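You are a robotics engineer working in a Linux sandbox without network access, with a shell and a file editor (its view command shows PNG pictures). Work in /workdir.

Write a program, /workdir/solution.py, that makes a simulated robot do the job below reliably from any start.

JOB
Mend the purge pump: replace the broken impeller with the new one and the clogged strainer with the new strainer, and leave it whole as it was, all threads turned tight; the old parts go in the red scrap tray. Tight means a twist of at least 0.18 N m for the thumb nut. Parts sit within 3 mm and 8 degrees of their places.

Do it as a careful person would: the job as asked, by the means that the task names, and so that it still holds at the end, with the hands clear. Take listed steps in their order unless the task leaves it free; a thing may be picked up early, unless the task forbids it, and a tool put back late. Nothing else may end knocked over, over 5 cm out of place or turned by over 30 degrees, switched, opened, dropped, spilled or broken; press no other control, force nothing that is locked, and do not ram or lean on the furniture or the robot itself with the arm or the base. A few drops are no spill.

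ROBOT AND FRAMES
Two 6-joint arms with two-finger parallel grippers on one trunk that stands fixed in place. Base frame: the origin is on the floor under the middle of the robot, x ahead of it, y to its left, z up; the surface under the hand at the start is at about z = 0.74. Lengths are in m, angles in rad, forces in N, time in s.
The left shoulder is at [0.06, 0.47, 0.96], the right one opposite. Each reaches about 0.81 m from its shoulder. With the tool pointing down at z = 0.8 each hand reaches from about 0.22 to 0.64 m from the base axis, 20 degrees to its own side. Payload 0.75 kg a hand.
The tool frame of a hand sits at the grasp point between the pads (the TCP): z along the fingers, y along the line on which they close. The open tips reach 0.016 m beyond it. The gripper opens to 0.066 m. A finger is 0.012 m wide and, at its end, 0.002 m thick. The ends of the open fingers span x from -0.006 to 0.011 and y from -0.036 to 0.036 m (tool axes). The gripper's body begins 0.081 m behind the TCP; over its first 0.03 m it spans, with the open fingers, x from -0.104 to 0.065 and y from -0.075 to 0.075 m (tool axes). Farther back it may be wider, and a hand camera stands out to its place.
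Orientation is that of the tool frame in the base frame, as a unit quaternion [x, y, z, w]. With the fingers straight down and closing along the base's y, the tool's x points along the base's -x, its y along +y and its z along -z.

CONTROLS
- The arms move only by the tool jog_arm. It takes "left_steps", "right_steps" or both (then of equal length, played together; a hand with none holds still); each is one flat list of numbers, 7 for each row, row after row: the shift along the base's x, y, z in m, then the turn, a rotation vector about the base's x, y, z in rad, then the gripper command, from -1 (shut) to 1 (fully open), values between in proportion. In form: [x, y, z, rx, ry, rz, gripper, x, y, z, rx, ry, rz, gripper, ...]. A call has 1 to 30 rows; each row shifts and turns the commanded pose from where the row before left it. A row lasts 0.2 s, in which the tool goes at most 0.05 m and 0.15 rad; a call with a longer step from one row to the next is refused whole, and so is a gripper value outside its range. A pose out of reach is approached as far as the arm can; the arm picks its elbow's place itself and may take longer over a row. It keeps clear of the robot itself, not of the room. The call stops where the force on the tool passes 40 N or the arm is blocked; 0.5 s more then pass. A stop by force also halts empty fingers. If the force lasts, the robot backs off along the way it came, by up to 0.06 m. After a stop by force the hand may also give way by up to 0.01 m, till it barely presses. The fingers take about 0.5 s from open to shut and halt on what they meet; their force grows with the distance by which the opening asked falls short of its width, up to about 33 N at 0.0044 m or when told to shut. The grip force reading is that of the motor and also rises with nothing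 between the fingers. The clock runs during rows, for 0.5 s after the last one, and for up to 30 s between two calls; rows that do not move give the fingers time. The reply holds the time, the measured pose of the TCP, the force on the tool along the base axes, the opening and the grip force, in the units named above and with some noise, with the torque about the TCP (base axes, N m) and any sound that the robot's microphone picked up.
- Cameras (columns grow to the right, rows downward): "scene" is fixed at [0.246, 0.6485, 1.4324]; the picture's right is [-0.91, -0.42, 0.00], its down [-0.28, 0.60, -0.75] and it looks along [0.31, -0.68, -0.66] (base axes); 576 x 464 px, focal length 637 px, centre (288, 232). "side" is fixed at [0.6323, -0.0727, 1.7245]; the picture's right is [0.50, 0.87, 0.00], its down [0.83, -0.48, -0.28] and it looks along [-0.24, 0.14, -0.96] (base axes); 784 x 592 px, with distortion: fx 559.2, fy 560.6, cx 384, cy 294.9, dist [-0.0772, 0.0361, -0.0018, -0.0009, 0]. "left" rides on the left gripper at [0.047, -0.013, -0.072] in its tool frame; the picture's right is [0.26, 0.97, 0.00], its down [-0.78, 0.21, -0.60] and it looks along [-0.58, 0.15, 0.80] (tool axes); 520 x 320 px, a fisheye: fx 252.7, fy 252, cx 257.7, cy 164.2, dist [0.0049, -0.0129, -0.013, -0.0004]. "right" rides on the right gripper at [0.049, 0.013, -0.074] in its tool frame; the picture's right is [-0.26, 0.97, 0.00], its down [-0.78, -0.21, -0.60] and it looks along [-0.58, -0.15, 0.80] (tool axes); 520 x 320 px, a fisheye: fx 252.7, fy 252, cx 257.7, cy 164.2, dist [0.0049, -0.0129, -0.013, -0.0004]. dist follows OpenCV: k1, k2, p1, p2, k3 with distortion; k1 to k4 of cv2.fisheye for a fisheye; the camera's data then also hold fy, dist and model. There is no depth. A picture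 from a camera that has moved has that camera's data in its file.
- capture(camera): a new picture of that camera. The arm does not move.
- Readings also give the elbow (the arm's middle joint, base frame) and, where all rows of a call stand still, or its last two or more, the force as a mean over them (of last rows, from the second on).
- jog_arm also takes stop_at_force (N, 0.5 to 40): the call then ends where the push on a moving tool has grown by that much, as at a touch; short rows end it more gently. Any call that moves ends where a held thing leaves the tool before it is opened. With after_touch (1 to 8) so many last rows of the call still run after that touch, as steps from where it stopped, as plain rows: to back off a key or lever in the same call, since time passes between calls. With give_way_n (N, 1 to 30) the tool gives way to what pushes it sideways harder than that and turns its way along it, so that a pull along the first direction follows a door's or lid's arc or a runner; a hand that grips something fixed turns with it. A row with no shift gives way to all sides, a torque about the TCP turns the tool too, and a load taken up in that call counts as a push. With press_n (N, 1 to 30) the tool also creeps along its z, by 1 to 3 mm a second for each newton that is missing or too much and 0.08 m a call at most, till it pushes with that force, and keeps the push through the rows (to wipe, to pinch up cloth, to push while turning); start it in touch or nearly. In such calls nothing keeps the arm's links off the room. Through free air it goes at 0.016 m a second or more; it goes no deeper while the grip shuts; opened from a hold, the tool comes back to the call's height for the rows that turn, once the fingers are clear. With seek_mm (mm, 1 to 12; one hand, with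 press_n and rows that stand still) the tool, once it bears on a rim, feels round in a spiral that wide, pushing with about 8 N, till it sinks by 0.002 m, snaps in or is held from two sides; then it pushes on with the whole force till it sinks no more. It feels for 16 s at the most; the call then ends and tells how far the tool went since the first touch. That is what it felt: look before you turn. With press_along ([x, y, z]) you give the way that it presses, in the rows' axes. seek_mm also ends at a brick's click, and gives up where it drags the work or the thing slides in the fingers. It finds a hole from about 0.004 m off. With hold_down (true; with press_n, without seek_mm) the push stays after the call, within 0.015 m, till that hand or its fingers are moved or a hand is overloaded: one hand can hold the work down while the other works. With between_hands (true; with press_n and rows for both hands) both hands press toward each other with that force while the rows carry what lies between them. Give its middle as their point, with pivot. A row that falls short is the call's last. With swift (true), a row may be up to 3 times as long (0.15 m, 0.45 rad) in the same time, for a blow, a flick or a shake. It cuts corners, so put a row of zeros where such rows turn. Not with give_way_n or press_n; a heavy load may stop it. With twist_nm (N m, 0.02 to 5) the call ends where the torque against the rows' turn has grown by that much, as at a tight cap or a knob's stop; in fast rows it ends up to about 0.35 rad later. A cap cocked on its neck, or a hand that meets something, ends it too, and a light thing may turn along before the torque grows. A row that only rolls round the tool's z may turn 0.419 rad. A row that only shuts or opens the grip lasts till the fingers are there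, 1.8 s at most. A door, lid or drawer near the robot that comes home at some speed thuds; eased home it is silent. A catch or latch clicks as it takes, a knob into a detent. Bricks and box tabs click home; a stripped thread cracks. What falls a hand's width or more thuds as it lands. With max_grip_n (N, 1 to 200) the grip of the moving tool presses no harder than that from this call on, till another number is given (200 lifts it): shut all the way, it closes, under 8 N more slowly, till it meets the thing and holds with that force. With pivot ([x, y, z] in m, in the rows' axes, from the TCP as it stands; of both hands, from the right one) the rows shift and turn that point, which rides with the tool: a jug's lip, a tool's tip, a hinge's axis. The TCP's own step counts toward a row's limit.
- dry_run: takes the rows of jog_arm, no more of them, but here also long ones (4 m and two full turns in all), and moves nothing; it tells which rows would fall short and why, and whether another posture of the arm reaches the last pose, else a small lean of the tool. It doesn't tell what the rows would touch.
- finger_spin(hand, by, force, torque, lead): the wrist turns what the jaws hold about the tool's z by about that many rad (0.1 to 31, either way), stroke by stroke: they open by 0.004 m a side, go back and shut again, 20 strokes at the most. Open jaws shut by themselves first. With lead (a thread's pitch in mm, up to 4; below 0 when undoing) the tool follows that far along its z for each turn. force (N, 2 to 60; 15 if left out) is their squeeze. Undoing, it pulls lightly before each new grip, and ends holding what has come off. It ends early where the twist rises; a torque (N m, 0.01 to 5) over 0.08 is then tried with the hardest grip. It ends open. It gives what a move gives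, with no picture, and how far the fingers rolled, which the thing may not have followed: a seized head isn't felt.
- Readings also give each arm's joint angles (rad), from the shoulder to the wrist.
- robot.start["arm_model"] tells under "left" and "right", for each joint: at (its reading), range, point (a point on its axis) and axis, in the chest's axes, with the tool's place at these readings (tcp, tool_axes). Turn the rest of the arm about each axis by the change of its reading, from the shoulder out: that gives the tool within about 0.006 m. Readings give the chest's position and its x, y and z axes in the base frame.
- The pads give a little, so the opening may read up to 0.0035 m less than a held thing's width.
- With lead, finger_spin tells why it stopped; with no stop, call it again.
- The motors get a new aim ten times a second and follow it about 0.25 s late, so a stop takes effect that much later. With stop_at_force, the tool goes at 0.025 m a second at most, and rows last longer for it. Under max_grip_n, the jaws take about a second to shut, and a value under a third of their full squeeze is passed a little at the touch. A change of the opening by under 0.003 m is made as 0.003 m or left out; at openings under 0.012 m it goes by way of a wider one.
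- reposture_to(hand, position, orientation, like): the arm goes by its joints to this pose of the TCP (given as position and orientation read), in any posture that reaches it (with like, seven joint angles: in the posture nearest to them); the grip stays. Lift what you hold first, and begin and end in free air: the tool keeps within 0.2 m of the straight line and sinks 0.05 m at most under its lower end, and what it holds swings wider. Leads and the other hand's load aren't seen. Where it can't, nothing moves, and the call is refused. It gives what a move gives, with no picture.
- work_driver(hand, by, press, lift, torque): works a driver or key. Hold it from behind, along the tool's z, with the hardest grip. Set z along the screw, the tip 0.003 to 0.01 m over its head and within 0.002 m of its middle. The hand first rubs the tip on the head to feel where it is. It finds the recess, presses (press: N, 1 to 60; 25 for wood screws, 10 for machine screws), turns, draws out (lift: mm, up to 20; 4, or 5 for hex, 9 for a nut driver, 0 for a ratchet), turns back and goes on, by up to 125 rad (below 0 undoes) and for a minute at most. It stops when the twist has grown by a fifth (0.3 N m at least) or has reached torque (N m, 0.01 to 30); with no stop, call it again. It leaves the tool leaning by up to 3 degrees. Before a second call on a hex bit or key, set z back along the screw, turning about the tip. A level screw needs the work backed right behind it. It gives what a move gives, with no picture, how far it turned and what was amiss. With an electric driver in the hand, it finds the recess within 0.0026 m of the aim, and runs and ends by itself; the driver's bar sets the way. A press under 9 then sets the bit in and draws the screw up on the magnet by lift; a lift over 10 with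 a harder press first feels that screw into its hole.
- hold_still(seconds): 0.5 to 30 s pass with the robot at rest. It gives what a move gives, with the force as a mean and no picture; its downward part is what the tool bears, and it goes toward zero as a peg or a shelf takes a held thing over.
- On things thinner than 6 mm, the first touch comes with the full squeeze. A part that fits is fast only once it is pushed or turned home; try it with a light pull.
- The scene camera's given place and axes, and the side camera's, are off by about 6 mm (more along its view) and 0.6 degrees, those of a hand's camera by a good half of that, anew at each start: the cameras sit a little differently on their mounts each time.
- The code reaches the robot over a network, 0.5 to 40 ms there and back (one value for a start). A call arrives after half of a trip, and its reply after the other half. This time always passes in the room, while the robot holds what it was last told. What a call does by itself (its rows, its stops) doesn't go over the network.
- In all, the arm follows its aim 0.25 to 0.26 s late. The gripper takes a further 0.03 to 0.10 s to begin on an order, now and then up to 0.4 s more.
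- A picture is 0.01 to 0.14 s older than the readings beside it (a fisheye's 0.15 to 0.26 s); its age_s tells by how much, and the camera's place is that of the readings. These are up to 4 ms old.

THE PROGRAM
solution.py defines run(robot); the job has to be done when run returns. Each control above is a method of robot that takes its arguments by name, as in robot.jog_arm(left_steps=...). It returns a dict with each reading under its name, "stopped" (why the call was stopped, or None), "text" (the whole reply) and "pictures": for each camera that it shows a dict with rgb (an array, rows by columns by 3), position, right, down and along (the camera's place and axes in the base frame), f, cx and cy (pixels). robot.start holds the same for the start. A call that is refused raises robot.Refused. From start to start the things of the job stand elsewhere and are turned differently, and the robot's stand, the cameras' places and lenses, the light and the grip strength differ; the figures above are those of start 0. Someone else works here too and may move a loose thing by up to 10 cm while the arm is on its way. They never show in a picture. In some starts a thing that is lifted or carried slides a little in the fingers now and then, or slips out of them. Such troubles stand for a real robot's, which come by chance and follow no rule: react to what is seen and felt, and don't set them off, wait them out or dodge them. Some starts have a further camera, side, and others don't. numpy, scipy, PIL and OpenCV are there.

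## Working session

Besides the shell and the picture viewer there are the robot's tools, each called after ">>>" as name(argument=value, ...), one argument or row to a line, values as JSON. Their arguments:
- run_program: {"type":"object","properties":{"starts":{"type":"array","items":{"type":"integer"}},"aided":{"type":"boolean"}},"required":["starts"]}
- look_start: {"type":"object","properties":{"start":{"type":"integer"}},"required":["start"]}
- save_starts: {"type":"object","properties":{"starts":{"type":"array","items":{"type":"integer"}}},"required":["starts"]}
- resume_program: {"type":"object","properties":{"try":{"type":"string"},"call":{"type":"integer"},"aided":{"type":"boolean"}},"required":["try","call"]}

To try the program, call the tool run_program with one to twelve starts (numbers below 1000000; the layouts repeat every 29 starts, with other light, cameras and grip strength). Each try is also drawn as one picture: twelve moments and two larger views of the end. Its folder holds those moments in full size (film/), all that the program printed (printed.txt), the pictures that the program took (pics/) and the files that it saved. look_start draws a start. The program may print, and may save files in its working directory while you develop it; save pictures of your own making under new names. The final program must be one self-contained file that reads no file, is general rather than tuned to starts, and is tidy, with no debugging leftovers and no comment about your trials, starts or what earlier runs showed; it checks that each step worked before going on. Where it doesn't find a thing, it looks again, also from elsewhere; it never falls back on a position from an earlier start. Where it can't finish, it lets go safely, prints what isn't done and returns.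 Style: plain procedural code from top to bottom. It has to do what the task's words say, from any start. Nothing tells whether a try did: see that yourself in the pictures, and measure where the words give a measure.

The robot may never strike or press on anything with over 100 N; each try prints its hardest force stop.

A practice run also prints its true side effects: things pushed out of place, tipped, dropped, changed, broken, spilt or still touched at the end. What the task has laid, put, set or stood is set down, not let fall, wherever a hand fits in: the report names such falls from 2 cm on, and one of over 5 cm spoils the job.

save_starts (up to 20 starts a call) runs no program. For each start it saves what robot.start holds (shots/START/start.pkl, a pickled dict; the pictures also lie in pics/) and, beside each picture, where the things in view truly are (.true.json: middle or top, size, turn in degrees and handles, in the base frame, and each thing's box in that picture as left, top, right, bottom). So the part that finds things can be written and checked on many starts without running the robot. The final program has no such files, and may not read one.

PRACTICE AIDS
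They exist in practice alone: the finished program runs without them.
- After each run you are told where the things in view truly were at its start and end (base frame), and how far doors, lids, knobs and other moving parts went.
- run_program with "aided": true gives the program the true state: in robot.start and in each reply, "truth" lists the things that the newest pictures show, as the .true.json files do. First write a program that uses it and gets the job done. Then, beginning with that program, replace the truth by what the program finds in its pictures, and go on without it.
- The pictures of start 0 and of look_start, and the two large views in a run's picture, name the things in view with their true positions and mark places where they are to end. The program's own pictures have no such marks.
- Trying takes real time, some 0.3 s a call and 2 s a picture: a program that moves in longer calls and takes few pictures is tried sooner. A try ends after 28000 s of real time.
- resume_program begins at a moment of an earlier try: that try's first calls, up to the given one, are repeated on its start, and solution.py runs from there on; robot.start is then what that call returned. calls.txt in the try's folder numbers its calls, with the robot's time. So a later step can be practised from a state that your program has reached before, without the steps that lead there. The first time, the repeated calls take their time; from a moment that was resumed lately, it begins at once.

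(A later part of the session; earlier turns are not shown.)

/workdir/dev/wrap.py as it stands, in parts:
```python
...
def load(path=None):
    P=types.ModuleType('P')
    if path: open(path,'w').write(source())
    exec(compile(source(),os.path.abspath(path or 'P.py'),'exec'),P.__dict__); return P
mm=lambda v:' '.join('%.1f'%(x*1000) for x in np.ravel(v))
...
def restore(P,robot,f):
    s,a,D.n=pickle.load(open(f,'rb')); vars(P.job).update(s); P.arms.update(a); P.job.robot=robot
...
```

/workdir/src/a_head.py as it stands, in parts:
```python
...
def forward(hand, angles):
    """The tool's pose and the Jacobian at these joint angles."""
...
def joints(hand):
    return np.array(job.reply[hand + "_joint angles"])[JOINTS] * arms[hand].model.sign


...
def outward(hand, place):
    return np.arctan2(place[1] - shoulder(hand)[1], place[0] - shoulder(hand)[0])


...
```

```bash
cd /workdir && for s in 12 1 27 20 18; do echo == $s; grep -E "drag|!|Trouble|STEP|MARK" runs/017_start$s/out.txt | cut -c1-200; done | head -150
```

```text
== 12
STEP bear True
MARK 1 52 t 85.3 | body 424 36 793 y-46 t0; new impel 510 279 762 y0 t0; new strai 293 79 763 y-176 t0; pump cove 424 36 826 y-46 t0; thumb nut 378 83 832 y-46 t0; thumb nut 470 -11 832 y-46 t0; parts
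  61 drag  defl 0 -26 -1 0 -4 1 w 26.4 Fz -21.0 M -0.01 [-0.  0.  3.  5.  4. -1.] 0.004519541072923844
  62 drag  defl 13 -30 15 2 -6 -22 w 26.4 Fz -19.0 M 0.21 [  3.   4.   1.   2.   6. -69.] 0.005519541072923844
  63 drag  defl 19 -35 17 7 0 -26 w 26.1 Fz -11.0 M 0.25 [   3.    4.    1.    3.    1. -165.] 0.006519541072923844
  64 drag  defl 23 -37 20 6 7 -37 w 25.7 Fz -17.1 M 0.3 [   2.    5.    1.    1.    2. -252.] 0.007519541072923844
  65 drag  defl 26 -39 22 9 8 -51 w 26.1 Fz -15.1 M 0.45 [   1.    6.    2.    2.    2. -337.] 0.008519541072923844
  66 drag  defl 31 -43 24 10 7 -40 w 26.4 Fz -16.7 M 0.33 [   0.    7.    1.    5.    2. -446.] 0.009519541072923843
  67 drag  defl 33 -45 25 14 2 -36 w 26.4 Fz -18.8 M 0.32 [  -2.    8.    1.   12.    6. -552.] 0.010519541072923844
  68 drag  defl 36 -45 25 9 -4 -27 w 26.1 Fz -20.9 M 0.26 [  -5.    9.    2.   11.   13. -658.] 0.01144864047989068
  69 drag  defl 39 -46 21 11 1 -37 w 25.7 Fz -18.3 M 0.21 [  -7.   10.    2.   12.   13. -748.] 0.01244864047989068
  70 drag  defl 30 -46 19 15 -1 -31 w 25.7 Fz -20.4 M 0.26 [ -13.    8.    2.   18.   16. -866.] 0.01344864047989068
Trouble trying to reach: the pump does not show where it was
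STEP reach True
MARK 2 77 t 111.5 | body 408 38 793 y-53 t0; new impel 509 279 762 y0 t0; new strai 291 79 763 y-176 t0; pump cove 408 38 826 y-53 t0; thumb nut 369 90 832 y-53 t0; thumb nut 448 -15 832 y-53 t0; part
STEP off True
MARK 3 177 t 283.6 | body 408 38 793 y-52 t0; new impel 509 279 762 y0 t0; new strai 292 79 763 y-176 t0; pump cove 408 38 826 y-52 t0; thumb nut 471 192 758 y120 t0; thumb nut 448 -14 832 y-52 t0; pa
  ! 260 stopped in row 4 (left hand): the torque grew by the amount asked; the commanded pose is now the measured one ['stopped in row 4 (left hand): the torque grew by the amount asked; the commanded
  ! 263 stopped in row 4 (left hand): the torque grew by the amount asked; the commanded pose is now the measured one ['stopped in row 4 (left hand): the torque grew by the amount asked; the commanded
STEP on True
MARK 4 270 t 428.7 | body 407 39 793 y-53 t0; new impel 509 278 762 y0 t0; new strai 292 78 763 y-176 t0; pump cove 407 39 826 y-53 t0; thumb nut 368 91 832 y127 t0; thumb nut 447 -14 832 y-53 t0; par
STEP back True
MARK 5 273 t 435.5 | body 407 39 793 y-53 t0; new impel 509 278 762 y0 t0; new strai 292 78 763 y-176 t0; pump cove 407 39 826 y-53 t0; thumb nut 368 91 832 y127 t0; thumb nut 447 -14 832 y-53 t0; par
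== 1
STEP bear True
MARK 1 52 t 83.3 | body 417 65 793 y-51 t0; new impel 467 254 762 y-109 t0; new strai 413 226 763 y-175 t0; pump cove 417 65 826 y-51 t0; thumb nut 375 116 832 y-51 t0; thumb nut 458 13 832 y-51 t0; p
  61 drag  defl 0 -26 -12 2 6 0 w 26.2 Fz -16.4 M -0.04 [-1.  1. -0.  6.  3. -1.] 0.005
  62 drag  defl 12 -24 -15 5 6 -9 w 26.2 Fz -17.6 M 0.06 [-3. -1.  1.  9.  2. 18.] 0.006
  63 drag  defl 21 -21 -13 8 -1 -17 w 26.2 Fz -21.4 M 0.19 [-4. -4.  4.  9.  3. 35.] 0.00591166945330051
  64 drag  defl 11 23 -13 5 0 -18 w 26.2 Fz -12.5 M 0.1 [-13. -14.   6.  -1.  -1.  25.] 0.005020167198436445
  65 drag  defl 19 21 -9 0 -1 -7 w 26.2 Fz -11.9 M 0.13 [-15. -18.   5.   3.   3.  27.] 0.004411682676448248
  66 drag  defl 21 20 -6 -2 -7 -14 w 26.2 Fz -11.8 M 0.11 [-19. -24.   5.   1.   1.  35.] 0.003878818225714219
  67 drag  defl 18 23 -12 1 0 -14 w 26.2 Fz -11.3 M 0.08 [-26. -30.   4.   3.  -0.  32.] 0.003948483675763434
  68 drag  defl 18 25 -14 8 6 -16 w 26.2 Fz -11.5 M 0.08 [-30. -36.   5.   0.  -4.  34.] 0.0034907019663043947
  69 drag  defl 20 25 -16 8 5 -20 w 26.2 Fz -13.2 M 0.13 [-35. -41.   4.   3.  -2.  36.] 0.0035862182072822595
  70 drag  defl 24 23 -11 0 -1 -9 w 26.2 Fz -13.8 M 0.11 [-40. -46.   4.   2.   6.  33.] 0.003651146533254915
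  71 drag  defl 20 23 -13 3 1 -14 w 26.2 Fz -12.8 M 0.12 [-46. -52.   4.   6.  -1.  35.] 0.0038253650171728784
  72 drag  defl 16 28 -16 8 1 -17 w 26.2 Fz -12.9 M 0.07 [-53. -59.   5.   4.  -1.  33.] 0.003223088856075562
STEP reach True
MARK 2 77 t 108.4 | body 364 9 793 y-46 t0; new impel 467 254 762 y-109 t0; new strai 413 226 763 y-175 t0; pump cove 364 9 826 y-46 t0; thumb nut 318 57 832 y-46 t0; thumb nut 409 -38 832 y-46 t0; pa
STEP off True
MARK 3 168 t 259.0 | body 366 9 793 y-46 t0; new impel 468 254 762 y-109 t0; new strai 414 226 763 y-175 t0; pump cove 366 9 826 y-46 t0; thumb nut 320 56 832 y-46 t0; thumb nut 382 -174 758 y-4 t0; r
  ! 257 stopped in row 7 (right hand): the torque grew by the amount asked; the commanded pose is now the measured one ['stopped in row 7 (right hand): the torque grew by the amount asked; the command
Trouble trying to on: the fingers did not close on the right nut
  ! 281 stopped in row 3 (right hand): the torque grew by the amount asked; the commanded pose is now the measured one ['stopped in row 3 (right hand): the torque grew by the amount asked; the command
  ! 284 stopped in row 3 (right hand): the torque grew by the amount asked; the commanded pose is now the measured one ['stopped in row 3 (right hand): the torque grew by the amount asked; the command
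STEP on True
MARK 4 291 t 442.5 | body 367 9 793 y-45 t0; new impel 468 255 762 y-109 t0; new strai 414 227 763 y-175 t0; pump cove 367 9 826 y-45 t0; thumb nut 321 56 832 y-45 t0; thumb nut 413 -38 832 y4 t0; par
  303 drag  defl 0 -26 -10 1 4 -4 w 25.8 Fz -21.2 M -0.01 [-0.  1.  0.  6.  3.  4.] 0.005
  304 drag  defl -18 -32 11 6 0 -26 w 25.8 Fz -11.5 M 0.16 [-1.  1.  0.  3.  2. -1.] 0.006
  305 drag  defl -27 -38 19 -5 2 -28 w 25.8 Fz -16.6 M 0.14 [ -1.   2.  -0.   0.  13. -14.] 0.007
  306 drag  defl -39 -43 26 -8 -7 -35 w 25.8 Fz -14.3 M 0.25 [ -0.   3.   0.   2.  12. -28.] 0.008
  307 drag  defl -48 -45 27 -11 -6 -27 w 25.8 Fz -13.4 M 0.24 [  1.   5.   1.  -0.  13. -53.] 0.009000000000000001
  308 drag  defl -51 -47 28 -13 -8 8 w 25.8 Fz -15.2 M -0.1 [   5.   10.    1.    4.   13. -100.] 0.010000000000000002
  309 drag  defl -62 -50 30 -19 -3 -10 w 25.8 Fz -14.1 M 0.08 [  5.  11.   1.  -4.  17. -98.] 0.011000000000000003
  310 drag  defl -65 -44 15 -18 9 16 w 25.8 Fz -13.8 M -0.18 [   8.   17.    1.   -1.   13. -137.] 0.012000000000000004
  311 drag  defl -69 -46 17 -19 9 9 w 25.8 Fz -17.1 M -0.18 [  12.   21.    1.    0.   17. -143.] 0.013000000000000005
  312 drag  defl -52 -49 18 -14 7 18 w 26.0 Fz -16.9 M -0.15 [  25.   32.    1.    5.   15. -145.] 0.014000000000000005
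  313 drag  defl -65 -51 18 -15 10 -4 w 25.8 Fz -17.2 M -0.13 [  25.   33.    1.    3.   17. -144.] 0.015000000000000006
  314 drag  defl -48 -54 19 -12 0 21 w 26.0 Fz -19.4 M -0.23 [  37.   46.    1.   14.   21. -163.] 0.016000000000000007
  315 drag  defl -56 -55 17 -12 0 -2 w 26.0 Fz -14.1 M -0.06 [  39.   48.    1.   10.   21. -157.] 0.017000000000000008
  316 drag  defl -46 -56 17 -13 -2 19 w 26.0 Fz -22.3 M -0.3 [  47.   58.    1.   16.   28. -177.] 0.01800000000000001
STEP back True
MARK 5 324 t 484.2 | body 412 65 793 y-56 t0; new impel 491 277 762 y-109 t0; new strai 437 248 763 y-175 t0; pump cove 412 65 826 y-56 t0; thumb nut 376 120 832 y-56 t0; thumb nut 449 10 832 y-7 t0; 
== 27
STEP bear True
MARK 1 52 t 84.5 | body 451 -107 793 y-90 t0; new impel 553 118 762 y-127 t0; new strai 391 154 763 y29 t0; pump cove 451 -107 826 y-90 t0; thumb nut 451 -41 832 y-90 t0; thumb nut 451 -173 832 y-90 t
  63 drag  defl -2 -28 -7 0 2 1 w 34.2 Fz -21.1 M -0.08 [-1.  0.  0. -5.  6. -1.] 0.005
  64 drag  defl 12 -26 -5 1 -3 -4 w 34.2 Fz -18.5 M -0.05 [-2.  2.  3. -9.  5. -5.] 0.005663847926736015
  65 drag  defl 24 -22 -12 7 -4 -2 w 34.2 Fz -17.7 M -0.09 [ -2.   3.   4.  -6.   2. -20.] 0.005793021591480533
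  66 drag  defl 20 23 -12 9 4 11 w 34.2 Fz -13.0 M -0.11 [ -7.  12.   6.  -4.  -2. -27.] 0.004918360240265364
  67 drag  defl 23 26 -13 7 3 8 w 34.2 Fz -10.6 M -0.11 [-10.  18.   6.  -2.  -2. -28.] 0.0038130767249526685
  68 drag  defl 27 25 -8 6 1 10 w 34.2 Fz -9.9 M -0.09 [-13.  24.   6.  -0.  -2. -33.] 0.0027968174807114646
  69 drag  defl 30 26 -5 6 -4 6 w 34.2 Fz -8.9 M -0.01 [-15.  30.   6.   3.  -7. -32.] 0.0015830578335877385
  70 drag  defl 29 25 -3 5 0 8 w 34.2 Fz -8.7 M -0.07 [-20.  37.   5.   4.  -5. -34.] 0.0008881736869485292
  71 drag  defl 29 27 -4 7 -3 16 w 34.2 Fz -8.8 M -0.11 [-24.  44.   5.   1.  -8. -38.] 0.00033508392339946357
  72 drag  defl 32 24 -4 12 -1 12 w 34.2 Fz -8.8 M -0.11 [-27.  49.   3.  -3.  -7. -33.] 0.0007185127612664233
  73 drag  defl 28 24 -3 12 -2 16 w 34.2 Fz -10.3 M -0.15 [-33.  57.   4.  -3.  -6. -36.] 0.000950393986739107
  74 drag  defl 33 26 -5 13 -2 12 w 34.2 Fz -8.8 M -0.12 [-35.  62.   5.  -3.  -8. -33.] 0.0006438535956336576
  75 drag  defl 27 22 1 12 -4 14 w 34.2 Fz -10.8 M -0.12 [-41.  71.   3.  -3.  -6. -33.] 0.0009171661988410544
  76 drag  defl 37 27 -7 13 -5 10 w 34.2 Fz -8.6 M -0.14 [-42.  73.   4.  -6.  -5. -34.] 0.0007326261715940594
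  77 drag  defl 28 30 -11 11 -1 15 w 34.2 Fz -9.0 M -0.17 [-50.  84.   4.   1.  -9. -34.] 0.0006112025985784133
STEP reach True
MARK 2 82 t 118.5 | body 403 -25 793 y-92 t0; new impel 553 118 762 y-127 t0; new strai 391 154 763 y29 t0; pump cove 403 -25 826 y-92 t0; thumb nut 405 41 832 y-92 t0; thumb nut 400 -91 832 y-92 t0; 
STEP off True
MARK 3 163 t 254.8 | body 402 -25 793 y-92 t0; new impel 553 119 762 y-127 t0; new strai 391 155 763 y29 t0; pump cove 402 -25 826 y-92 t0; thumb nut 405 41 832 y-92 t0; thumb nut 510 -169 758 y111 t0
  ! 251 stopped in row 4 (right hand): the torque grew by the amount asked; the commanded pose is now the measured one ['stopped in row 4 (right hand): the torque grew by the amount asked; the command
  ! 254 stopped in row 4 (right hand): the torque grew by the amount asked; the commanded pose is now the measured one ['stopped in row 4 (right hand): the torque grew by the amount asked; the command
STEP on True
MARK 4 261 t 412.3 | body 401 -28 793 y-95 t0; new impel 553 119 762 y-127 t0; new strai 391 155 763 y29 t0; pump cove 401 -28 826 y-95 t0; thumb nut 407 38 832 y-94 t0; thumb nut 396 -94 832 y88 t0; 
  276 drag  defl -5 -28 2 7 -3 7 w 34.2 Fz -20.8 M 0.01 [-1.  2.  3. -7. -2.  0.] 0.00459535114746073
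  277 drag  defl -12 -36 29 6 -15 -5 w 34.2 Fz -19.0 M 0.06 [ 2. -2.  2. -7.  1. 25.] 0.005499708488312542
  278 drag  defl -23 -43 30 4 -12 18 w 34.2 Fz -14.1 M -0.15 [ 2. -4. -0. -6.  7. 19.] 0.006499708488312542
  279 drag  defl -35 -47 35 -3 -4 32 w 34.2 Fz -13.3 M -0.18 [ 2. -4.  0.  5.  7. 23.] 0.007499708488312542
  280 drag  defl -44 -45 27 -10 3 23 w 34.2 Fz -15.3 M -0.24 [ 2. -7.  0.  7.  6. 48.] 0.008499708488312541
  281 drag  defl -53 -47 27 -10 7 23 w 34.2 Fz -16.1 M -0.15 [  3. -10.  -0.   3.   9.  65.] 0.009499708488312542
  ! 282 stopped in row 2 (right hand): the force on the tool passed its limit at 40 N (the readings are from after the stop); the commanded pose is now the measured one ['stopped in row 2 (right hand)
Trouble trying to back: the right arm stopped in row 2 (right hand): the force on the tool passed its limit at 40 N (the readings are from after the stop); the commanded pose is now the measured one
  298 drag  defl -2 -28 -5 2 3 4 w 34.2 Fz -19.0 M -0.05 [-1.  0.  1. -5.  2. -1.] 0.005
  299 drag  defl -13 -35 15 -3 -1 1 w 34.2 Fz -14.7 M 0.09 [ 1. -1. -1. -0.  7. 11.] 0.006
  300 drag  defl -28 -40 22 -7 6 18 w 34.2 Fz -15.6 M -0.07 [ 1. -1. -0.  1.  5. 12.] 0.007
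  301 drag  defl -41 -46 30 -7 4 30 w 34.2 Fz -13.3 M -0.19 [ 1. -2. -0.  1.  7. 17.] 0.008
  302 drag  defl -51 -47 26 -15 4 23 w 34.2 Fz -11.4 M -0.24 [ 1. -4. -1.  8. 11. 33.] 0.009000000000000001
  ! 303 stopped in row 2 (right hand): the force on the tool passed its limit at 40 N (the readings are from after the stop); the commanded pose is now the measured one ['stopped in row 2 (right hand)
Trouble trying to back: the right arm stopped in row 2 (right hand): the force on the tool passed its limit at 40 N (the readings are from after the stop); the commanded pose is now the measured one
  323 drag  defl -2 -28 -10 0 8 2 w 34.2 Fz -20.9 M -0.05 [-1.  0. -1. -4.  3.  0.] 0.005
  324 drag  defl -17 -32 9 2 8 14 w 34.2 Fz -18.1 M -0.03 [-1. -1. -1. -3.  6. -0.] 0.006
  325 drag  defl -31 -35 13 -3 13 24 w 34.2 Fz -13.3 M -0.16 [-1. -1. -0.  4.  6.  0.] 0.007
  326 drag  defl -44 -40 16 -12 12 28 w 34.2 Fz -13.6 M -0.27 [-1. -1. -1.  5. 10.  7.] 0.008
  327 drag  defl -57 -42 16 -15 13 20 w 34.2 Fz -14.9 M -0.16 [-1. -3. -1.  6. 12. 24.] 0.009000000000000001
  328 drag  defl -51 -43 16 -15 6 -7 w 34.2 Fz -17.1 M 0.19 [  5. -12.  -0.  -1.  15.  44.] 0.010000000000000002
  329 drag  defl -58 -44 17 -11 6 3 w 34.2 Fz -15.6 M 0.07 [  9. -15.   0.  -3.  14.  41.] 0.011000000000000003
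  330 drag  defl -51 -47 15 -14 8 -10 w 34.2 Fz -14.9 M 0.08 [ 16. -24.  -1.  -4.  17.  44.] 0.012000000000000004
  331 drag  defl -65 -50 17 -13 9 1 w 34.2 Fz -16.4 M 0.06 [ 16. -24.  -1.  -4.  17.  47.] 0.013000000000000005
  332 drag  defl -44 -51 16 -13 4 -18 w 34.2 Fz -18.4 M 0.13 [ 28. -39.  -0.  -9.  20.  42.] 0.014000000000000005
  333 drag  defl -56 -53 16 -9 6 -7 w 34.2 Fz -18.4 M 0.13 [ 30. -41.  -0. -10.  19.  39.] 0.015000000000000006
  334 drag  defl -32 -53 14 -11 5 -11 w 34.2 Fz -22.7 M 0.18 [ 43. -56.  -0. -10.  22.  20.] 0.016000000000000007
STEP back True
MARK 5 343 t 503.9 | body 444 -105 793 y-86 t0; new impel 579 86 762 y-127 t0; new strai 417 123 763 y29 t0; pump cove 444 -105 826 y-86 t0; thumb nut 439 -40 832 y-86 t0; thumb nut 449 -171 832 y96 t
== 20
STEP bear True
MARK 1 52 t 83.6 | body 461 65 793 y-89 t0; new impel 518 291 762 y34 t0; new strai 441 212 763 y-7 t0; pump cove 461 65 826 y-89 t0; thumb nut 459 131 832 y-89 t0; thumb nut 462 -1 832 y-89 t0; parts
  62 drag  defl 0 -26 -7 -3 -1 3 w 26.0 Fz -18.9 M 0.1 [-1.  1.  1.  6.  7. -1.] 0.005
  63 drag  defl 13 -21 -12 0 -1 8 w 26.0 Fz -18.8 M -0.01 [-1. -1.  3. 10.  4.  2.] 0.005575763618628654
  64 drag  defl 21 25 -13 2 0 7 w 26.0 Fz -10.2 M 0.03 [-1. -5.  6.  6. -1. 11.] 0.004355145982404599
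  65 drag  defl 18 21 -11 8 -3 -13 w 26.3 Fz -11.3 M 0.12 [ -6. -14.   4.   3.   1.  28.] 0.004489372262767567
  66 drag  defl 19 21 -4 7 -2 -12 w 26.3 Fz -12.9 M 0.16 [ -9. -21.   5.   2.   1.  28.] 0.0037432521263033756
  67 drag  defl 22 21 -5 2 -6 -2 w 26.3 Fz -11.1 M 0.1 [-12. -27.   5.   1.  -0.  22.] 0.0034686295260958214
  68 drag  defl 25 23 -7 -1 -1 -2 w 26.3 Fz -11.2 M 0.18 [-15. -33.   5.   2.   1.  24.] 0.0030844086304380033
  69 drag  defl 23 21 -1 0 -4 -4 w 26.3 Fz -12.3 M 0.11 [-19. -41.   5.   1.   0.  24.] 0.0027305852037682156
  70 drag  defl 26 18 2 1 -11 0 w 26.3 Fz -11.6 M 0.09 [-21. -47.   4.   5.   1.  22.] 0.0029097036499401248
  71 drag  defl 23 23 -10 4 -1 -8 w 26.3 Fz -11.9 M 0.15 [-26. -54.   3.   2.  -4.  26.] 0.00329155468150514
  72 drag  defl 26 24 -12 3 3 -1 w 26.3 Fz -12.4 M 0.12 [-30. -60.   4.   1.   1.  24.] 0.003411307265832198
STEP reach True
MARK 2 77 t 109.0 | body 433 7 793 y-87 t0; new impel 519 290 762 y34 t0; new strai 442 211 763 y-6 t0; pump cove 433 7 826 y-87 t0; thumb nut 430 73 832 y-87 t0; thumb nut 437 -59 832 y-87 t0; parts 
STEP off True
MARK 3 159 t 255.1 | body 434 7 793 y-87 t0; new impel 519 288 762 y34 t0; new strai 443 209 763 y-7 t0; pump cove 434 7 826 y-87 t0; thumb nut 521 204 758 y84 t0; thumb nut 438 -59 832 y-87 t0; parts
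  ! 249 stopped in row 7 (left hand): the torque grew by the amount asked; the commanded pose is now the measured one ['stopped in row 7 (left hand): the torque grew by the amount asked; the commanded
  ! 252 stopped in row 5 (left hand): the torque grew by the amount asked; the commanded pose is now the measured one ['stopped in row 5 (left hand): the torque grew by the amount asked; the commanded
STEP on True
MARK 4 259 t 415.1 | body 433 9 793 y-86 t0; new impel 520 289 762 y34 t0; new strai 443 210 763 y-7 t0; pump cove 433 9 826 y-86 t0; thumb nut 429 75 832 y33 t0; thumb nut 437 -57 832 y-86 t0; parts 
  274 drag  defl 0 -24 -7 2 2 -2 w 26.0 Fz -22.0 M 0.01 [-0.  1.  2.  4.  2.  1.] 0.004868086126201982
  275 drag  defl -13 -34 16 4 2 -18 w 26.0 Fz -9.8 M 0.09 [ 0.  2. -0. -1.  3. -1.] 0.005868086126201982
  276 drag  defl -24 -39 23 -2 8 -27 w 26.3 Fz -15.3 M 0.29 [  0.   2.   1. -12.   3.  -7.] 0.006868086126201982
  ! 277 stopped in row 2 (left hand): the force on the tool passed its limit at 40 N (the readings are from after the stop); the commanded pose is now the measured one ['stopped in row 2 (left hand): 
Trouble trying to back: the left arm stopped in row 2 (left hand): the force on the tool passed its limit at 40 N (the readings are from after the stop); the commanded pose is now the measured one
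  295 drag  defl 0 -26 -12 0 8 -1 w 26.0 Fz -21.6 M 0.03 [-1.  1. -0.  4.  3.  1.] 0.005
  296 drag  defl -15 -34 16 3 2 -21 w 26.0 Fz -10.9 M 0.12 [-0.  1.  0. -2.  3. -0.] 0.006
  297 drag  defl -26 -40 21 -3 10 -27 w 26.3 Fz -13.8 M 0.23 [ -1.   1.  -0. -13.   4.  -9.] 0.007
```

```bash
cd /workdir && cat > dev/drag.py <<'E'
import sys; sys.path.insert(0,'/workdir/dev')
from wrap import *
import geo
np.set_printoptions(linewidth=200,suppress=True,precision=1)
run,hand,a,b=sys.argv[1],sys.argv[2],int(sys.argv[3]),int(sys.argv[4])
P=load(); restore(P,None,f'/workdir/runs/{run}/state_1.pkl')
log=pickle.load(open(f'/workdir/runs/{run}/log.pkl','rb'))[0]; q0=None
for n,name,kw,r in log:
    if a<=n<=b:
        P.job.reply=r; q=P.joints(hand); T,J=P.forward(hand,q); F=np.r_[r[hand+'_wrist_force'],r[hand+'_ft_torque']]
        o=P.outward(hand,T[:3,3]); R=P.rot([0,0,-o])
        if q0 is None: q0=q; T0=T
        print(n,'dq',np.round((q-q0)*1000).astype(int),'tau',-J.T@F,'F rtz',-R@F[:3],'pos',R@(T[:3,3]-T0[:3,3])*1000,'chest',np.round(np.array(r['chest axes'])[[0,0,1],[1,2,2]]*1000)); q0=q
E
python3 dev/drag.py 017_start1 left 59 74; python3 dev/drag.py 017_start1 left 301 318;  python3 dev/drag.py 017_start20 left 272 278
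```

```text
60 dq [0 0 0 0 0 0] tau [-0.1 -0.2 -0.6 -0.1 -0.2 -0. ] F rtz [2.2 0.1 0.4] pos [0. 0. 0.] chest [0. 0. 0.]
61 dq [ 0  0  0 -2  7  0] tau [ 0.  -7.6 -2.   0.   1.3  0.1] F rtz [-9.5 -0.2 16.4] pos [-1.4  0.4 -0.2] chest [ 0. -0.  0.]
62 dq [ 7  0 -4 -5  5 28] tau [ 0.3 -8.7 -4.1 -0.1  0.3 -0.1] F rtz [-2.9 -0.5 17.6] pos [-1.  -2.4  0.9] chest [ 0. -0. -0.]
63 dq [  7  -1 -10  -2  12  25] tau [  1.9 -11.1  -6.4   0.4  -0.5  -0.2] F rtz [ 0.4 -3.2 21.4] pos [-0.1 -5.7  4.2] chest [ 0. -0. -0.]
64 dq [25  1 -7  2 -4 14] tau [ 0.9 -7.6 -6.7  0.1 -2.2 -0.1] F rtz [ 8.9 -1.5 12.5] pos [  3.1 -19.2   5.8] chest [ 0. -0. -0.]
65 dq [  8   7 -11   0   9  10] tau [ 1.2 -7.7 -8.   0.1 -3.  -0.1] F rtz [14.6 -2.1 11.9] pos [  4.3 -23.3   5.2] chest [ 0. -0. -0.]
66 dq [ 14   7 -12  -3   2  23] tau [ 1.  -7.7 -7.8  0.  -3.  -0.1] F rtz [13.6 -1.7 11.8] pos [  7.2 -30.2   5.1] chest [ 0. -0. -0.]
67 dq [18  4 -3 -4  0 17] tau [ 1.1 -7.5 -7.7  0.1 -3.  -0.1] F rtz [13.8 -1.8 11.3] pos [  8.3 -38.9   4. ] chest [ 0. -0. -0.]
68 dq [15  3 -9 -3  2 18] tau [ 1.2 -7.6 -8.1  0.1 -3.1 -0.1] F rtz [15.4 -2.  11.5] pos [ 11.1 -46.2   5.1] chest [ 0. -0. -0.]
69 dq [14  7 -9 -2  5 17] tau [ 1.7 -8.5 -8.4  0.3 -3.1 -0.1] F rtz [14.7 -3.  13.2] pos [ 12.8 -53.2   3.9] chest [ 0. -0. -0.]
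70 dq [ 11   9 -17   7  12   5] tau [ 1.  -8.9 -8.7  0.2 -3.2 -0.1] F rtz [15.  -1.7 13.8] pos [ 15.4 -60.1   3.9] chest [ 0. -0. -0.]
71 dq [ 19   7 -12 -11   5  25] tau [ 1.4 -8.5 -8.5  0.2 -3.3 -0.1] F rtz [15.5 -2.5 12.8] pos [ 18.4 -68.1   3.8] chest [ 0. -0. -0.]
72 dq [ 19   3 -11   0   7  17] tau [ 1.  -8.4 -8.3  0.1 -3.1 -0.1] F rtz [14.7 -1.8 12.9] pos [ 21.5 -77.9   5.4] chest [ 0. -0. -0.]
73 dq [-2  4 -2  0  0  0] tau [-0.1 -5.1 -5.1 -0.3 -2.   0.1] F rtz [9.1 0.1 7.6] pos [ 21.5 -76.9   3.8] chest [ 0. -0. -0.]
74 dq [ 0  2  4  2  2 -1] tau [-0.2 -4.2 -2.7 -0.1 -0.3  0.1] F rtz [1.7 0.3 7.9] pos [ 19.7 -77.2   1.5] chest [ 0. -0. -0.]
301 dq [0 0 0 0 0 0] tau [ 0.3  1.   2.4  0.1  1.3 -0.1] F rtz [-7.5 -0.3 -0.6] pos [0. 0. 0.] chest [0. 0. 0.]
302 dq [ 0  0  0  0 -2 -2] tau [ 0.2  1.3  2.6  0.1  1.3 -0.1] F rtz [-8.1 -0.2 -1.2] pos [ 0.4 -0.   0.1] chest [0. 0. 0.]
303 dq [ 0  0 -2 -1  9  4] tau [ -0.1 -10.7  -4.8  -0.2   0.5  -0. ] F rtz [-4.8  0.1 21.2] pos [-0.7  0.2  0.4] chest [ 0. -0.  0.]
304 dq [ 0 -2  5  1 -6 -5] tau [-1.  -3.7  3.7 -0.1  4.1 -0.1] F rtz [-23.6   2.1  11.5] pos [-0.9  0.   0.1] chest [0. 0. 0.]
305 dq [ -5  -1   2  14   2 -23] tau [-2.7 -6.   2.6 -0.8  4.4 -0.1] F rtz [-24.    5.3  16.6] pos [-1.9  0.3 -0.1] chest [ 0. -0.  0.]
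306 dq [ -3  -2   3   0   0 -18] tau [-2.2 -4.6  4.3 -0.8  5.  -0.2] F rtz [-27.9   4.6  14.3] pos [-2.6  2.   0.1] chest [0. 0. 0.]
307 dq [ -6  -5   7   6  -3 -33] tau [-3.4 -3.8  5.3 -1.1  5.5 -0.2] F rtz [-30.    6.8  13.4] pos [-3.7  4.2  0.6] chest [0. 0. 0.]
308 dq [-12  -4   7   5   1 -61] tau [-3.9 -4.8  4.4 -1.1  5.3  0.1] F rtz [-28.4   7.1  15.2] pos [-5.6  9.8  0.6] chest [0. 0. 0.]
309 dq [-5 -3  5  9 -6 -7] tau [-4.1 -3.8  6.3 -1.3  6.1 -0.1] F rtz [-34.    7.9  14.1] pos [-5.6 10.9  0.8] chest [0. 0. 0.]
310 dq [-12 -11  21   1  -9 -52] tau [-4.5 -3.8  5.9 -1.3  5.8  0.2] F rtz [-32.3   8.1  13.8] pos [-9.1 17.2  0.5] chest [0. 0. 0.]
311 dq [-11  -3   4   4   3 -18] tau [-4.8 -5.4  5.  -1.4  5.9  0.2] F rtz [-31.7   8.7  17.1] pos [-10.5  22.4   0.8] chest [0. 0. 0.]
312 dq [-33  -2   3  -2   2 -35] tau [-3.5 -5.1  5.3 -1.1  6.   0.1] F rtz [-32.1   6.4  16.9] pos [-10.5  40.5   0.9] chest [0. 0. 0.]
313 dq [-2 -2  4  4 -2 -3] tau [-4.3 -5.3  5.4 -1.3  6.1  0.1] F rtz [-32.9   8.   17.2] pos [-11.2  40.9   0.8] chest [0. 0. 0.]
314 dq [-33  -1   2   0  11 -51] tau [-2.9 -6.8  3.3 -1.   5.2  0.2] F rtz [-27.6   5.2  19.4] pos [-12.2  58.6   0.5] chest [0. 0. 0.]
315 dq [-7 -2  5  3 -5 -3] tau [-3.7 -3.8  6.2 -1.   6.   0.1] F rtz [-32.9   7.   14.1] pos [-12.2  61.8   0.2] chest [0. 0. 0.]
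316 dq [-26  -2   2   4  10 -47] tau [-2.5 -8.4  2.  -0.7  4.9  0.3] F rtz [-25.9   4.3  22.3] pos [-13.   75.    0.4] chest [ 0. -0.  0.]
317 dq [-2  2  0 -2  0  1] tau [-0.1 -6.4 -7.3  0.2 -2.9  0. ] F rtz [14.9  0.2  9.5] pos [-13.   76.4  -0.7] chest [ 0. -0. -0.]
318 dq [-2  0 -2  0  0 -1] tau [-0.   0.2  0.3  0.1  0.3 -0. ] F rtz [-0.4  0.1  0.1] pos [-12.2  77.5  -0.1] chest [0. 0. 0.]
272 dq [0 0 0 0 0 0] tau [ 0.4  0.1  0.9  0.1  0.6 -0. ] F rtz [-3.8 -0.7  0.4] pos [0. 0. 0.] chest [0. 0. 0.]
273 dq [ 0  0  1  0 -7 -2] tau [-0.1  0.9  2.3 -0.   1.4 -0. ] F rtz [-8.1  0.2 -0.4] pos [1.1 0.  0. ] chest [0. 0. 0.]
274 dq [ 0 -2 -5 -2 11  2] tau [  0.2 -12.2  -6.4   0.2  -0.5   0. ] F rtz [-2.4 -0.3 22. ] pos [0.6 0.3 2.3] chest [ 0. -0.  0.]
275 dq [ -4  -1  11   7 -13  -9] tau [-1.1 -2.9  4.3 -0.1  4.3 -0. ] F rtz [-26.2   2.    9.8] pos [ 0.   1.5 -0.1] chest [ 0.  0. -0.]
276 dq [ -3  -6  10  12 -12 -14] tau [-1.6 -5.1  4.4 -0.5  5.3 -0.2] F rtz [-31.6   3.4  15.3] pos [0.  1.3 0.7] chest [ 0. -0.  0.]
277 dq [ -2  -5   9   9  -9 -17] tau [ 0.3  0.1  0.4 -0.1  0.2  0. ] F rtz [-1.4 -0.8  0. ] pos [-0.3  1.   1.1] chest [ 0. -0.  0.]
278 dq [0 0 0 0 2 2] tau [ 0.  -5.7 -3.6  0.  -0.6  0. ] F rtz [ 1.8 -0.1 10.2] pos [-0.7  1.   1. ] chest [ 0. -0.  0.]
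```

```bash
cd /workdir && cat > dev/calls.py <<'E'
import sys; sys.path.insert(0,'/workdir/dev')
from wrap import *
np.set_printoptions(linewidth=220,suppress=True,precision=1)
run,hand,a,b=sys.argv[1],sys.argv[2],int(sys.argv[3]),int(sys.argv[4])
P=load(); restore(P,None,sorted(glob.glob(f'/workdir/runs/{run}/state_*.pkl'))[0])
log=pickle.load(open(f'/workdir/runs/{run}/log.pkl','rb'))[0]; q0=None
for n,name,kw,r in log:
    if a<=n<=b and hand+'_steps' in kw:
        P.job.reply=r; q=P.joints(hand); S=np.array(kw[hand+'_steps']).reshape(-1,7); p=np.array(r[hand+'_position'])
        if q0 is None: q0=q; p0=p
        print(n,len(S),'cmd',S[:,:6].sum(0)*1000,'g %.1f'%S[-1,6],'dq',np.round((q-q0)*1000).astype(int),'dp',(p-p0)*1000,'w',mm(r[hand+'_width']),'F',r[hand+'_wrist_force'],'M',r[hand+'_ft_torque'][2],(r['stopped'] or '')[8:45]); q0=q; p0=p
E
python3 dev/calls.py 017_start3 right 238 246; python3 dev/calls.py 017_start3 right 266 278; python3 dev/calls.py 017_start1 right 255 260;  python3 dev/calls.py 017_start20 left 247 259; python3 dev/calls.py 017_start12 left 258 270
```

```text
238 9 cmd [    0.      0.      0.    -15.3    30.4 -1799.7] g -1.0 dq [0 0 0 0 0 0] dp [0. 0. 0.] w 25.1 F [-4.5, -4.6, -0.6] M 0.04 
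239 7 cmd [   0.     0.     0.    15.3  -30.4 1800.3] g -1.0 dq [   0    0   -2    0    0 1791] dp [ 0.3 -0.1  0.4] w 24.3 F [2.2, 1.1, -0.5] M -0.01 
240 9 cmd [    0.      0.      0.    -15.3    30.4 -1799.7] g -1.0 dq [   0    0    0   -2    0 -981] dp [ 0.   0.2 -0.2] w 24.3 F [1.7, 2.5, 1.4] M -0.24 in row 6 (right hand): the torque gre
241 1 cmd [  2.5   3.   13.5  21.2 -18.1  -0. ] g -1.0 dq [0 0 2 0 0 4] dp [-0.1  0.   0.1] w 24.3 F [2.2, 3.9, -8.7] M -0.23 
242 5 cmd [  0.    0.    0.    7.2 -15.3 980. ] g -1.0 dq [  -3   -4  -20   16   24 1022] dp [0.1 0.8 7.1] w 24.3 F [-0.2, 0.0, -0.4] M 0.08 
243 30 cmd [    0.      0.      0.    -13.3    28.  -1799.7] g -1.0 dq [   0   -3   -1    2  -10 -136] dp [1.7 2.  1.9] w 0.0 F [-1.4, -1.8, -0.2] M -0.03 in row 3 (right hand): the held thing
244 1 cmd [  2.4   2.8  13.6  21.4 -18.2  -0. ] g -1.0 dq [ 0  0 -2  0  3  2] dp [0.  0.3 1.1] w 0.0 F [1.1, 1.2, -3.4] M 0.01 
245 1 cmd [0. 0. 0. 0. 0. 0.] g -0.7 dq [ 0  0  0 -4 -2 -2] dp [ 0.5 -0.2  0.2] w 9.9 F [2.7, 2.7, -3.5] M 0.0 
246 6 cmd [ 0.1 -1.  40.2 -1.4 -3.4  3.2] g -0.7 dq [  0 -47 -82  -1 105   0] dp [ 2.9  2.8 49.2] w 9.9 F [0.9, 1.3, -0.1] M -0.01 
266 3 cmd [ 0.2 -0.8 -0.1 -8.7  3.3 -0.7] g 0.0 dq [0 0 0 0 0 0] dp [0. 0. 0.] w 33.8 F [-2.4, -1.9, -1.4] M -0.02 
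267 7 cmd [   0.     0.     0.   -16.9  -30.2 1798.3] g -1.0 dq [   0    0    0    5    0 1801] dp [-1.   1.3  0.1] w 24.7 F [-4.0, -4.8, -0.4] M 0.01 
268 5 cmd [    0.      0.      0.     16.9    30.3 -1799.7] g -1.0 dq [  0   0   0   3   0 -59] dp [-0.5  0.4  0. ] w 24.3 F [-0.3, -0.4, 2.7] M -0.11 in row 2 (right hand): the torque gre
269 1 cmd [  2.6   3.   13.5  21.3 -18.   -0. ] g -1.0 dq [0 0 0 0 0 5] dp [0.1 0.  0.3] w 24.3 F [1.9, 3.3, -7.5] M -0.1 
270 3 cmd [ 0.   0.   0.  -0.3 -1.2 61.9] g -1.0 dq [ 0 -2  0 -1  0 61] dp [ 0.5 -0.4  0.3] w 24.7 F [2.4, 2.9, -2.4] M -0.14 
271 30 cmd [    0.      0.      0.      8.7    35.  -1799.6] g -1.0 dq [   5    0   -2  -12    5 -405] dp [-0.8 -0.2  0.5] w 24.3 F [-5.2, -7.3, 0.2] M -0.17 in row 8 (right hand): the torque gre
272 1 cmd [  2.5   3.   13.5  21.3 -18.    0. ] g -1.0 dq [0 0 0 0 0 2] dp [-0.1  0.   0.1] w 24.3 F [2.0, 3.0, -5.8] M -0.14 
273 6 cmd [    0.      0.      0.     19.2    15.  -1407.6] g 0.0 dq [    7    -2   -24   -21    27 -1402] dp [1.9 1.  7.8] w 34.2 F [-0.2, -1.3, -1.8] M -0.02 
275 3 cmd [-0.8 -1.1 -1.5 26.   6.7 18. ] g 0.0 dq [ -4 -14  24  21 -30  25] dp [-0.9  1.8  0.9] w 34.2 F [2.0, 3.3, -1.7] M -0.01 
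276 3 cmd [ -0.3   0.3  -1.5 -33.4  -4.9   0.8] g 0.0 dq [  6  14 -20 -27  35 -16] dp [ 0.3 -3.4 -1.5] w 34.2 F [-4.5, -5.2, -1.5] M 0.02 
277 3 cmd [-0.1  5.3 -2.2  7.  -1.5 -5.9] g 0.0 dq [  5  12 -16   6  -5  -7] dp [-0.7  5.5 -2.4] w 34.2 F [-0.3, -0.7, -0.8] M -0.02 
278 3 cmd [ -0.5  -5.   -1.7 -41.4   0.7   1.5] g 0.0 dq [  3  14 -16 -28  36 -14] dp [-0.3 -5.5 -2.3] w 34.2 F [-3.9, -5.3, -2.0] M -0.02 
255 9 cmd [    0.      0.      0.    -15.    -14.4 -1799.9] g -1.0 dq [0 0 0 0 0 0] dp [0. 0. 0.] w 24.9 F [1.7, 0.7, 1.7] M 0.02 
256 7 cmd [   0.     0.     0.    15.1   14.4 1801.9] g -1.0 dq [   2    0   -9   -1    7 1785] dp [0.6 0.1 2.1] w 24.8 F [-6.3, -6.5, -0.4] M 0.0 
257 9 cmd [    0.      0.      0.    -15.    -14.4 -1799.9] g -1.0 dq [   -2     0     4    -4     0 -1153] dp [ 0.  -1.  -0.8] w 24.3 F [-6.0, -6.7, -3.6] M -0.28 in row 7 (right hand): the torque gre
258 1 cmd [  2.4   2.9  14.8  22.5 -18.7   0. ] g -1.0 dq [ 0  0 -4  2  4  8] dp [0.  0.3 0.7] w 24.1 F [-7.5, -7.6, -11.7] M -0.14 
259 5 cmd [   0.     0.     0.     4.2    9.9 1155.9] g -1.0 dq [  -5    0  -43   23   33 1189] dp [ 1.6  3.4 12.7] w 0.0 F [-1.2, -0.6, -0.5] M -0.03 
260 1 cmd [ 0.7  4.2 14.1 24.2 12.5 33.5] g -1.0 dq [ -6   2 -58  21  42  35] dp [ 1.9  4.7 16.5] w 0.0 F [-7.8, -9.1, -1.0] M 0.02 
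247 9 cmd [    0.      0.      0.     41.3   -50.2 -1798.8] g -1.0 dq [0 0 0 0 0 0] dp [0. 0. 0.] w 24.4 F [-5.4, 4.4, -2.8] M 0.04 
248 7 cmd [   0.     0.     0.   -41.2   50.2 1798.3] g -1.0 dq [   0    0    1   -2   -6 1786] dp [ 0.4 -0.3 -0.2] w 24.9 F [3.3, -4.0, 0.2] M -0.06 
249 9 cmd [    0.      0.      0.     41.3   -50.2 -1798.8] g -1.0 dq [   -2     0     0     2     7 -1218] dp [-0.2  1.4  0.1] w 24.4 F [-0.3, 0.7, 0.8] M -0.26 in row 7 (left hand): the torque grew
250 1 cmd [  2.7  -2.9  13.9 -20.6 -19.3   0. ] g -1.0 dq [0 0 0 0 0 5] dp [ 0.  -0.1  0.1] w 24.4 F [2.1, -2.0, -8.3] M -0.2 
251 5 cmd [   0.     0.     0.   -18.4   27.1 1218.2] g -1.0 dq [   7    0  -22  -17   23 1250] dp [ 1.  -1.3  6.8] w 24.6 F [-2.2, 3.4, 0.2] M -0.04 
252 30 cmd [    0.      0.      0.     27.1   -40.1 -1799.3] g -1.0 dq [   0   -3    7    2  -10 -198] dp [ 0.5 -0.9 -0.2] w 24.4 F [0.1, 1.3, -0.1] M -0.15 in row 5 (left hand): the torque grew
253 1 cmd [  2.6  -2.8  14.  -20.8 -19.3  -0. ] g -1.0 dq [ 0  0 -2  0  0  4] dp [-0.1  0.   0.1] w 24.4 F [-4.7, 3.3, -9.5] M -0.03 
254 3 cmd [  0.    0.    0.   -5.    2.8 172.4] g 0.0 dq [  0  -2  -2  -2   1 178] dp [ 0.9 -0.2  1.8] w 34.4 F [3.1, -3.4, -3.6] M -0.01 
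256 3 cmd [-1.9  1.3 -6.6 13.  15.5 10.2] g 0.0 dq [ 0  0 -7  0 11 19] dp [-0.6 -0.1  1.9] w 34.4 F [2.5, -1.6, -0.8] M -0.03 
257 3 cmd [-0.8  0.3 -4.4  7.2  9.5 -3. ] g 0.0 dq [ 0  7 -5  2  7 -7] dp [-0.5  0.2 -2.4] w 34.4 F [-2.2, 2.3, -0.7] M -0.01 
258 3 cmd [-0.6  0.3 -3.9  5.9  7.4 -5.9] g 0.0 dq [ 0 11 -2  1  1 -7] dp [-1.4  0.8 -5.7] w 34.4 F [-1.8, 1.9, -1.3] M 0.0 
259 3 cmd [-0.5  0.3 -2.   3.4  4.6 -3.2] g 0.0 dq [ 0  1 -5  0  7  0] dp [0. 0. 1.] w 34.4 F [-5.4, 4.9, -1.1] M -0.04 
258 9 cmd [    0.      0.      0.      1.8    -8.3 -1800. ] g -1.0 dq [0 0 0 0 0 0] dp [0. 0. 0.] w 24.4 F [1.3, -1.7, 0.2] M 0.05 
259 7 cmd [   0.     0.     0.    -1.8    8.3 1798.8] g -1.0 dq [   3    0    0    6   -2 1781] dp [-1.8 -1.4  0.3] w 25.1 F [1.6, -1.0, -0.5] M -0.05 
260 9 cmd [    0.      0.      0.      1.8    -8.3 -1800. ] g -1.0 dq [  -1    0    1    0   -1 -655] dp [ 0.5  0.3 -0.2] w 24.4 F [0.3, 1.2, -0.1] M -0.3 in row 4 (left hand): the torque grew
261 1 cmd [  2.5  -3.   11.5 -20.  -16.3   0. ] g -1.0 dq [ 0  0  0 -1  0  7] dp [0. 0. 0.] w 24.4 F [1.4, -1.3, -7.9] M -0.2 
262 4 cmd [  0.    0.    0.   -1.3   3.8 650.5] g -1.0 dq [  3  -1  -3 -11   1 679] dp [1.3 0.  1.1] w 24.8 F [1.4, -1.5, -1.3] M -0.04 
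263 30 cmd [    0.      0.      0.      3.6   -10.5 -1800. ] g -1.0 dq [   0    0    0    0    0 -168] dp [-0.1 -0.1  0.2] w 24.4 F [-0.9, 1.4, 0.2] M -0.16 in row 4 (left hand): the torque grew
264 1 cmd [  2.4  -3.   11.5 -20.  -16.3  -0. ] g -1.0 dq [0 0 0 0 2 4] dp [-0.1  0.   0.1] w 24.4 F [-2.4, 1.9, -11.4] M -0.11 
265 3 cmd [  0.    0.    0.   -1.8   0.2 140.1] g 0.0 dq [  0  -2  -3   0   4 148] dp [ 0.2 -0.6  1.4] w 34.3 F [0.2, -0.5, -4.0] M -0.01 
267 3 cmd [-0.8  0.2 -1.2  3.8  6.5 13.1] g 0.0 dq [ 0  0  0  0 -2 19] dp [ 0.5 -0.5  0.5] w 34.3 F [5.1, -5.5, -2.5] M 0.04 
268 3 cmd [-0.4  0.1 -1.4  1.6  2.9 -3. ] g 0.0 dq [0 0 0 2 3 0] dp [-0.6  0.3  0.3] w 34.3 F [-1.9, 2.0, -2.2] M -0.02 
269 3 cmd [ -0.1   0.6  -1.5   4.1   1.4 -10.2] g 0.0 dq [  0   0  -2   0  -1 -14] dp [ 0.3 -0.3  0.2] w 34.3 F [1.3, -0.6, -1.5] M 0.04 
270 3 cmd [-0.1  0.1 -1.7  3.1  2.5 -3.8] g 0.0 dq [ 0  0  0 -2  1 -1] dp [0.1 0.4 0. ] w 34.3 F [2.1, -3.2, -1.7] M 0.01 
```

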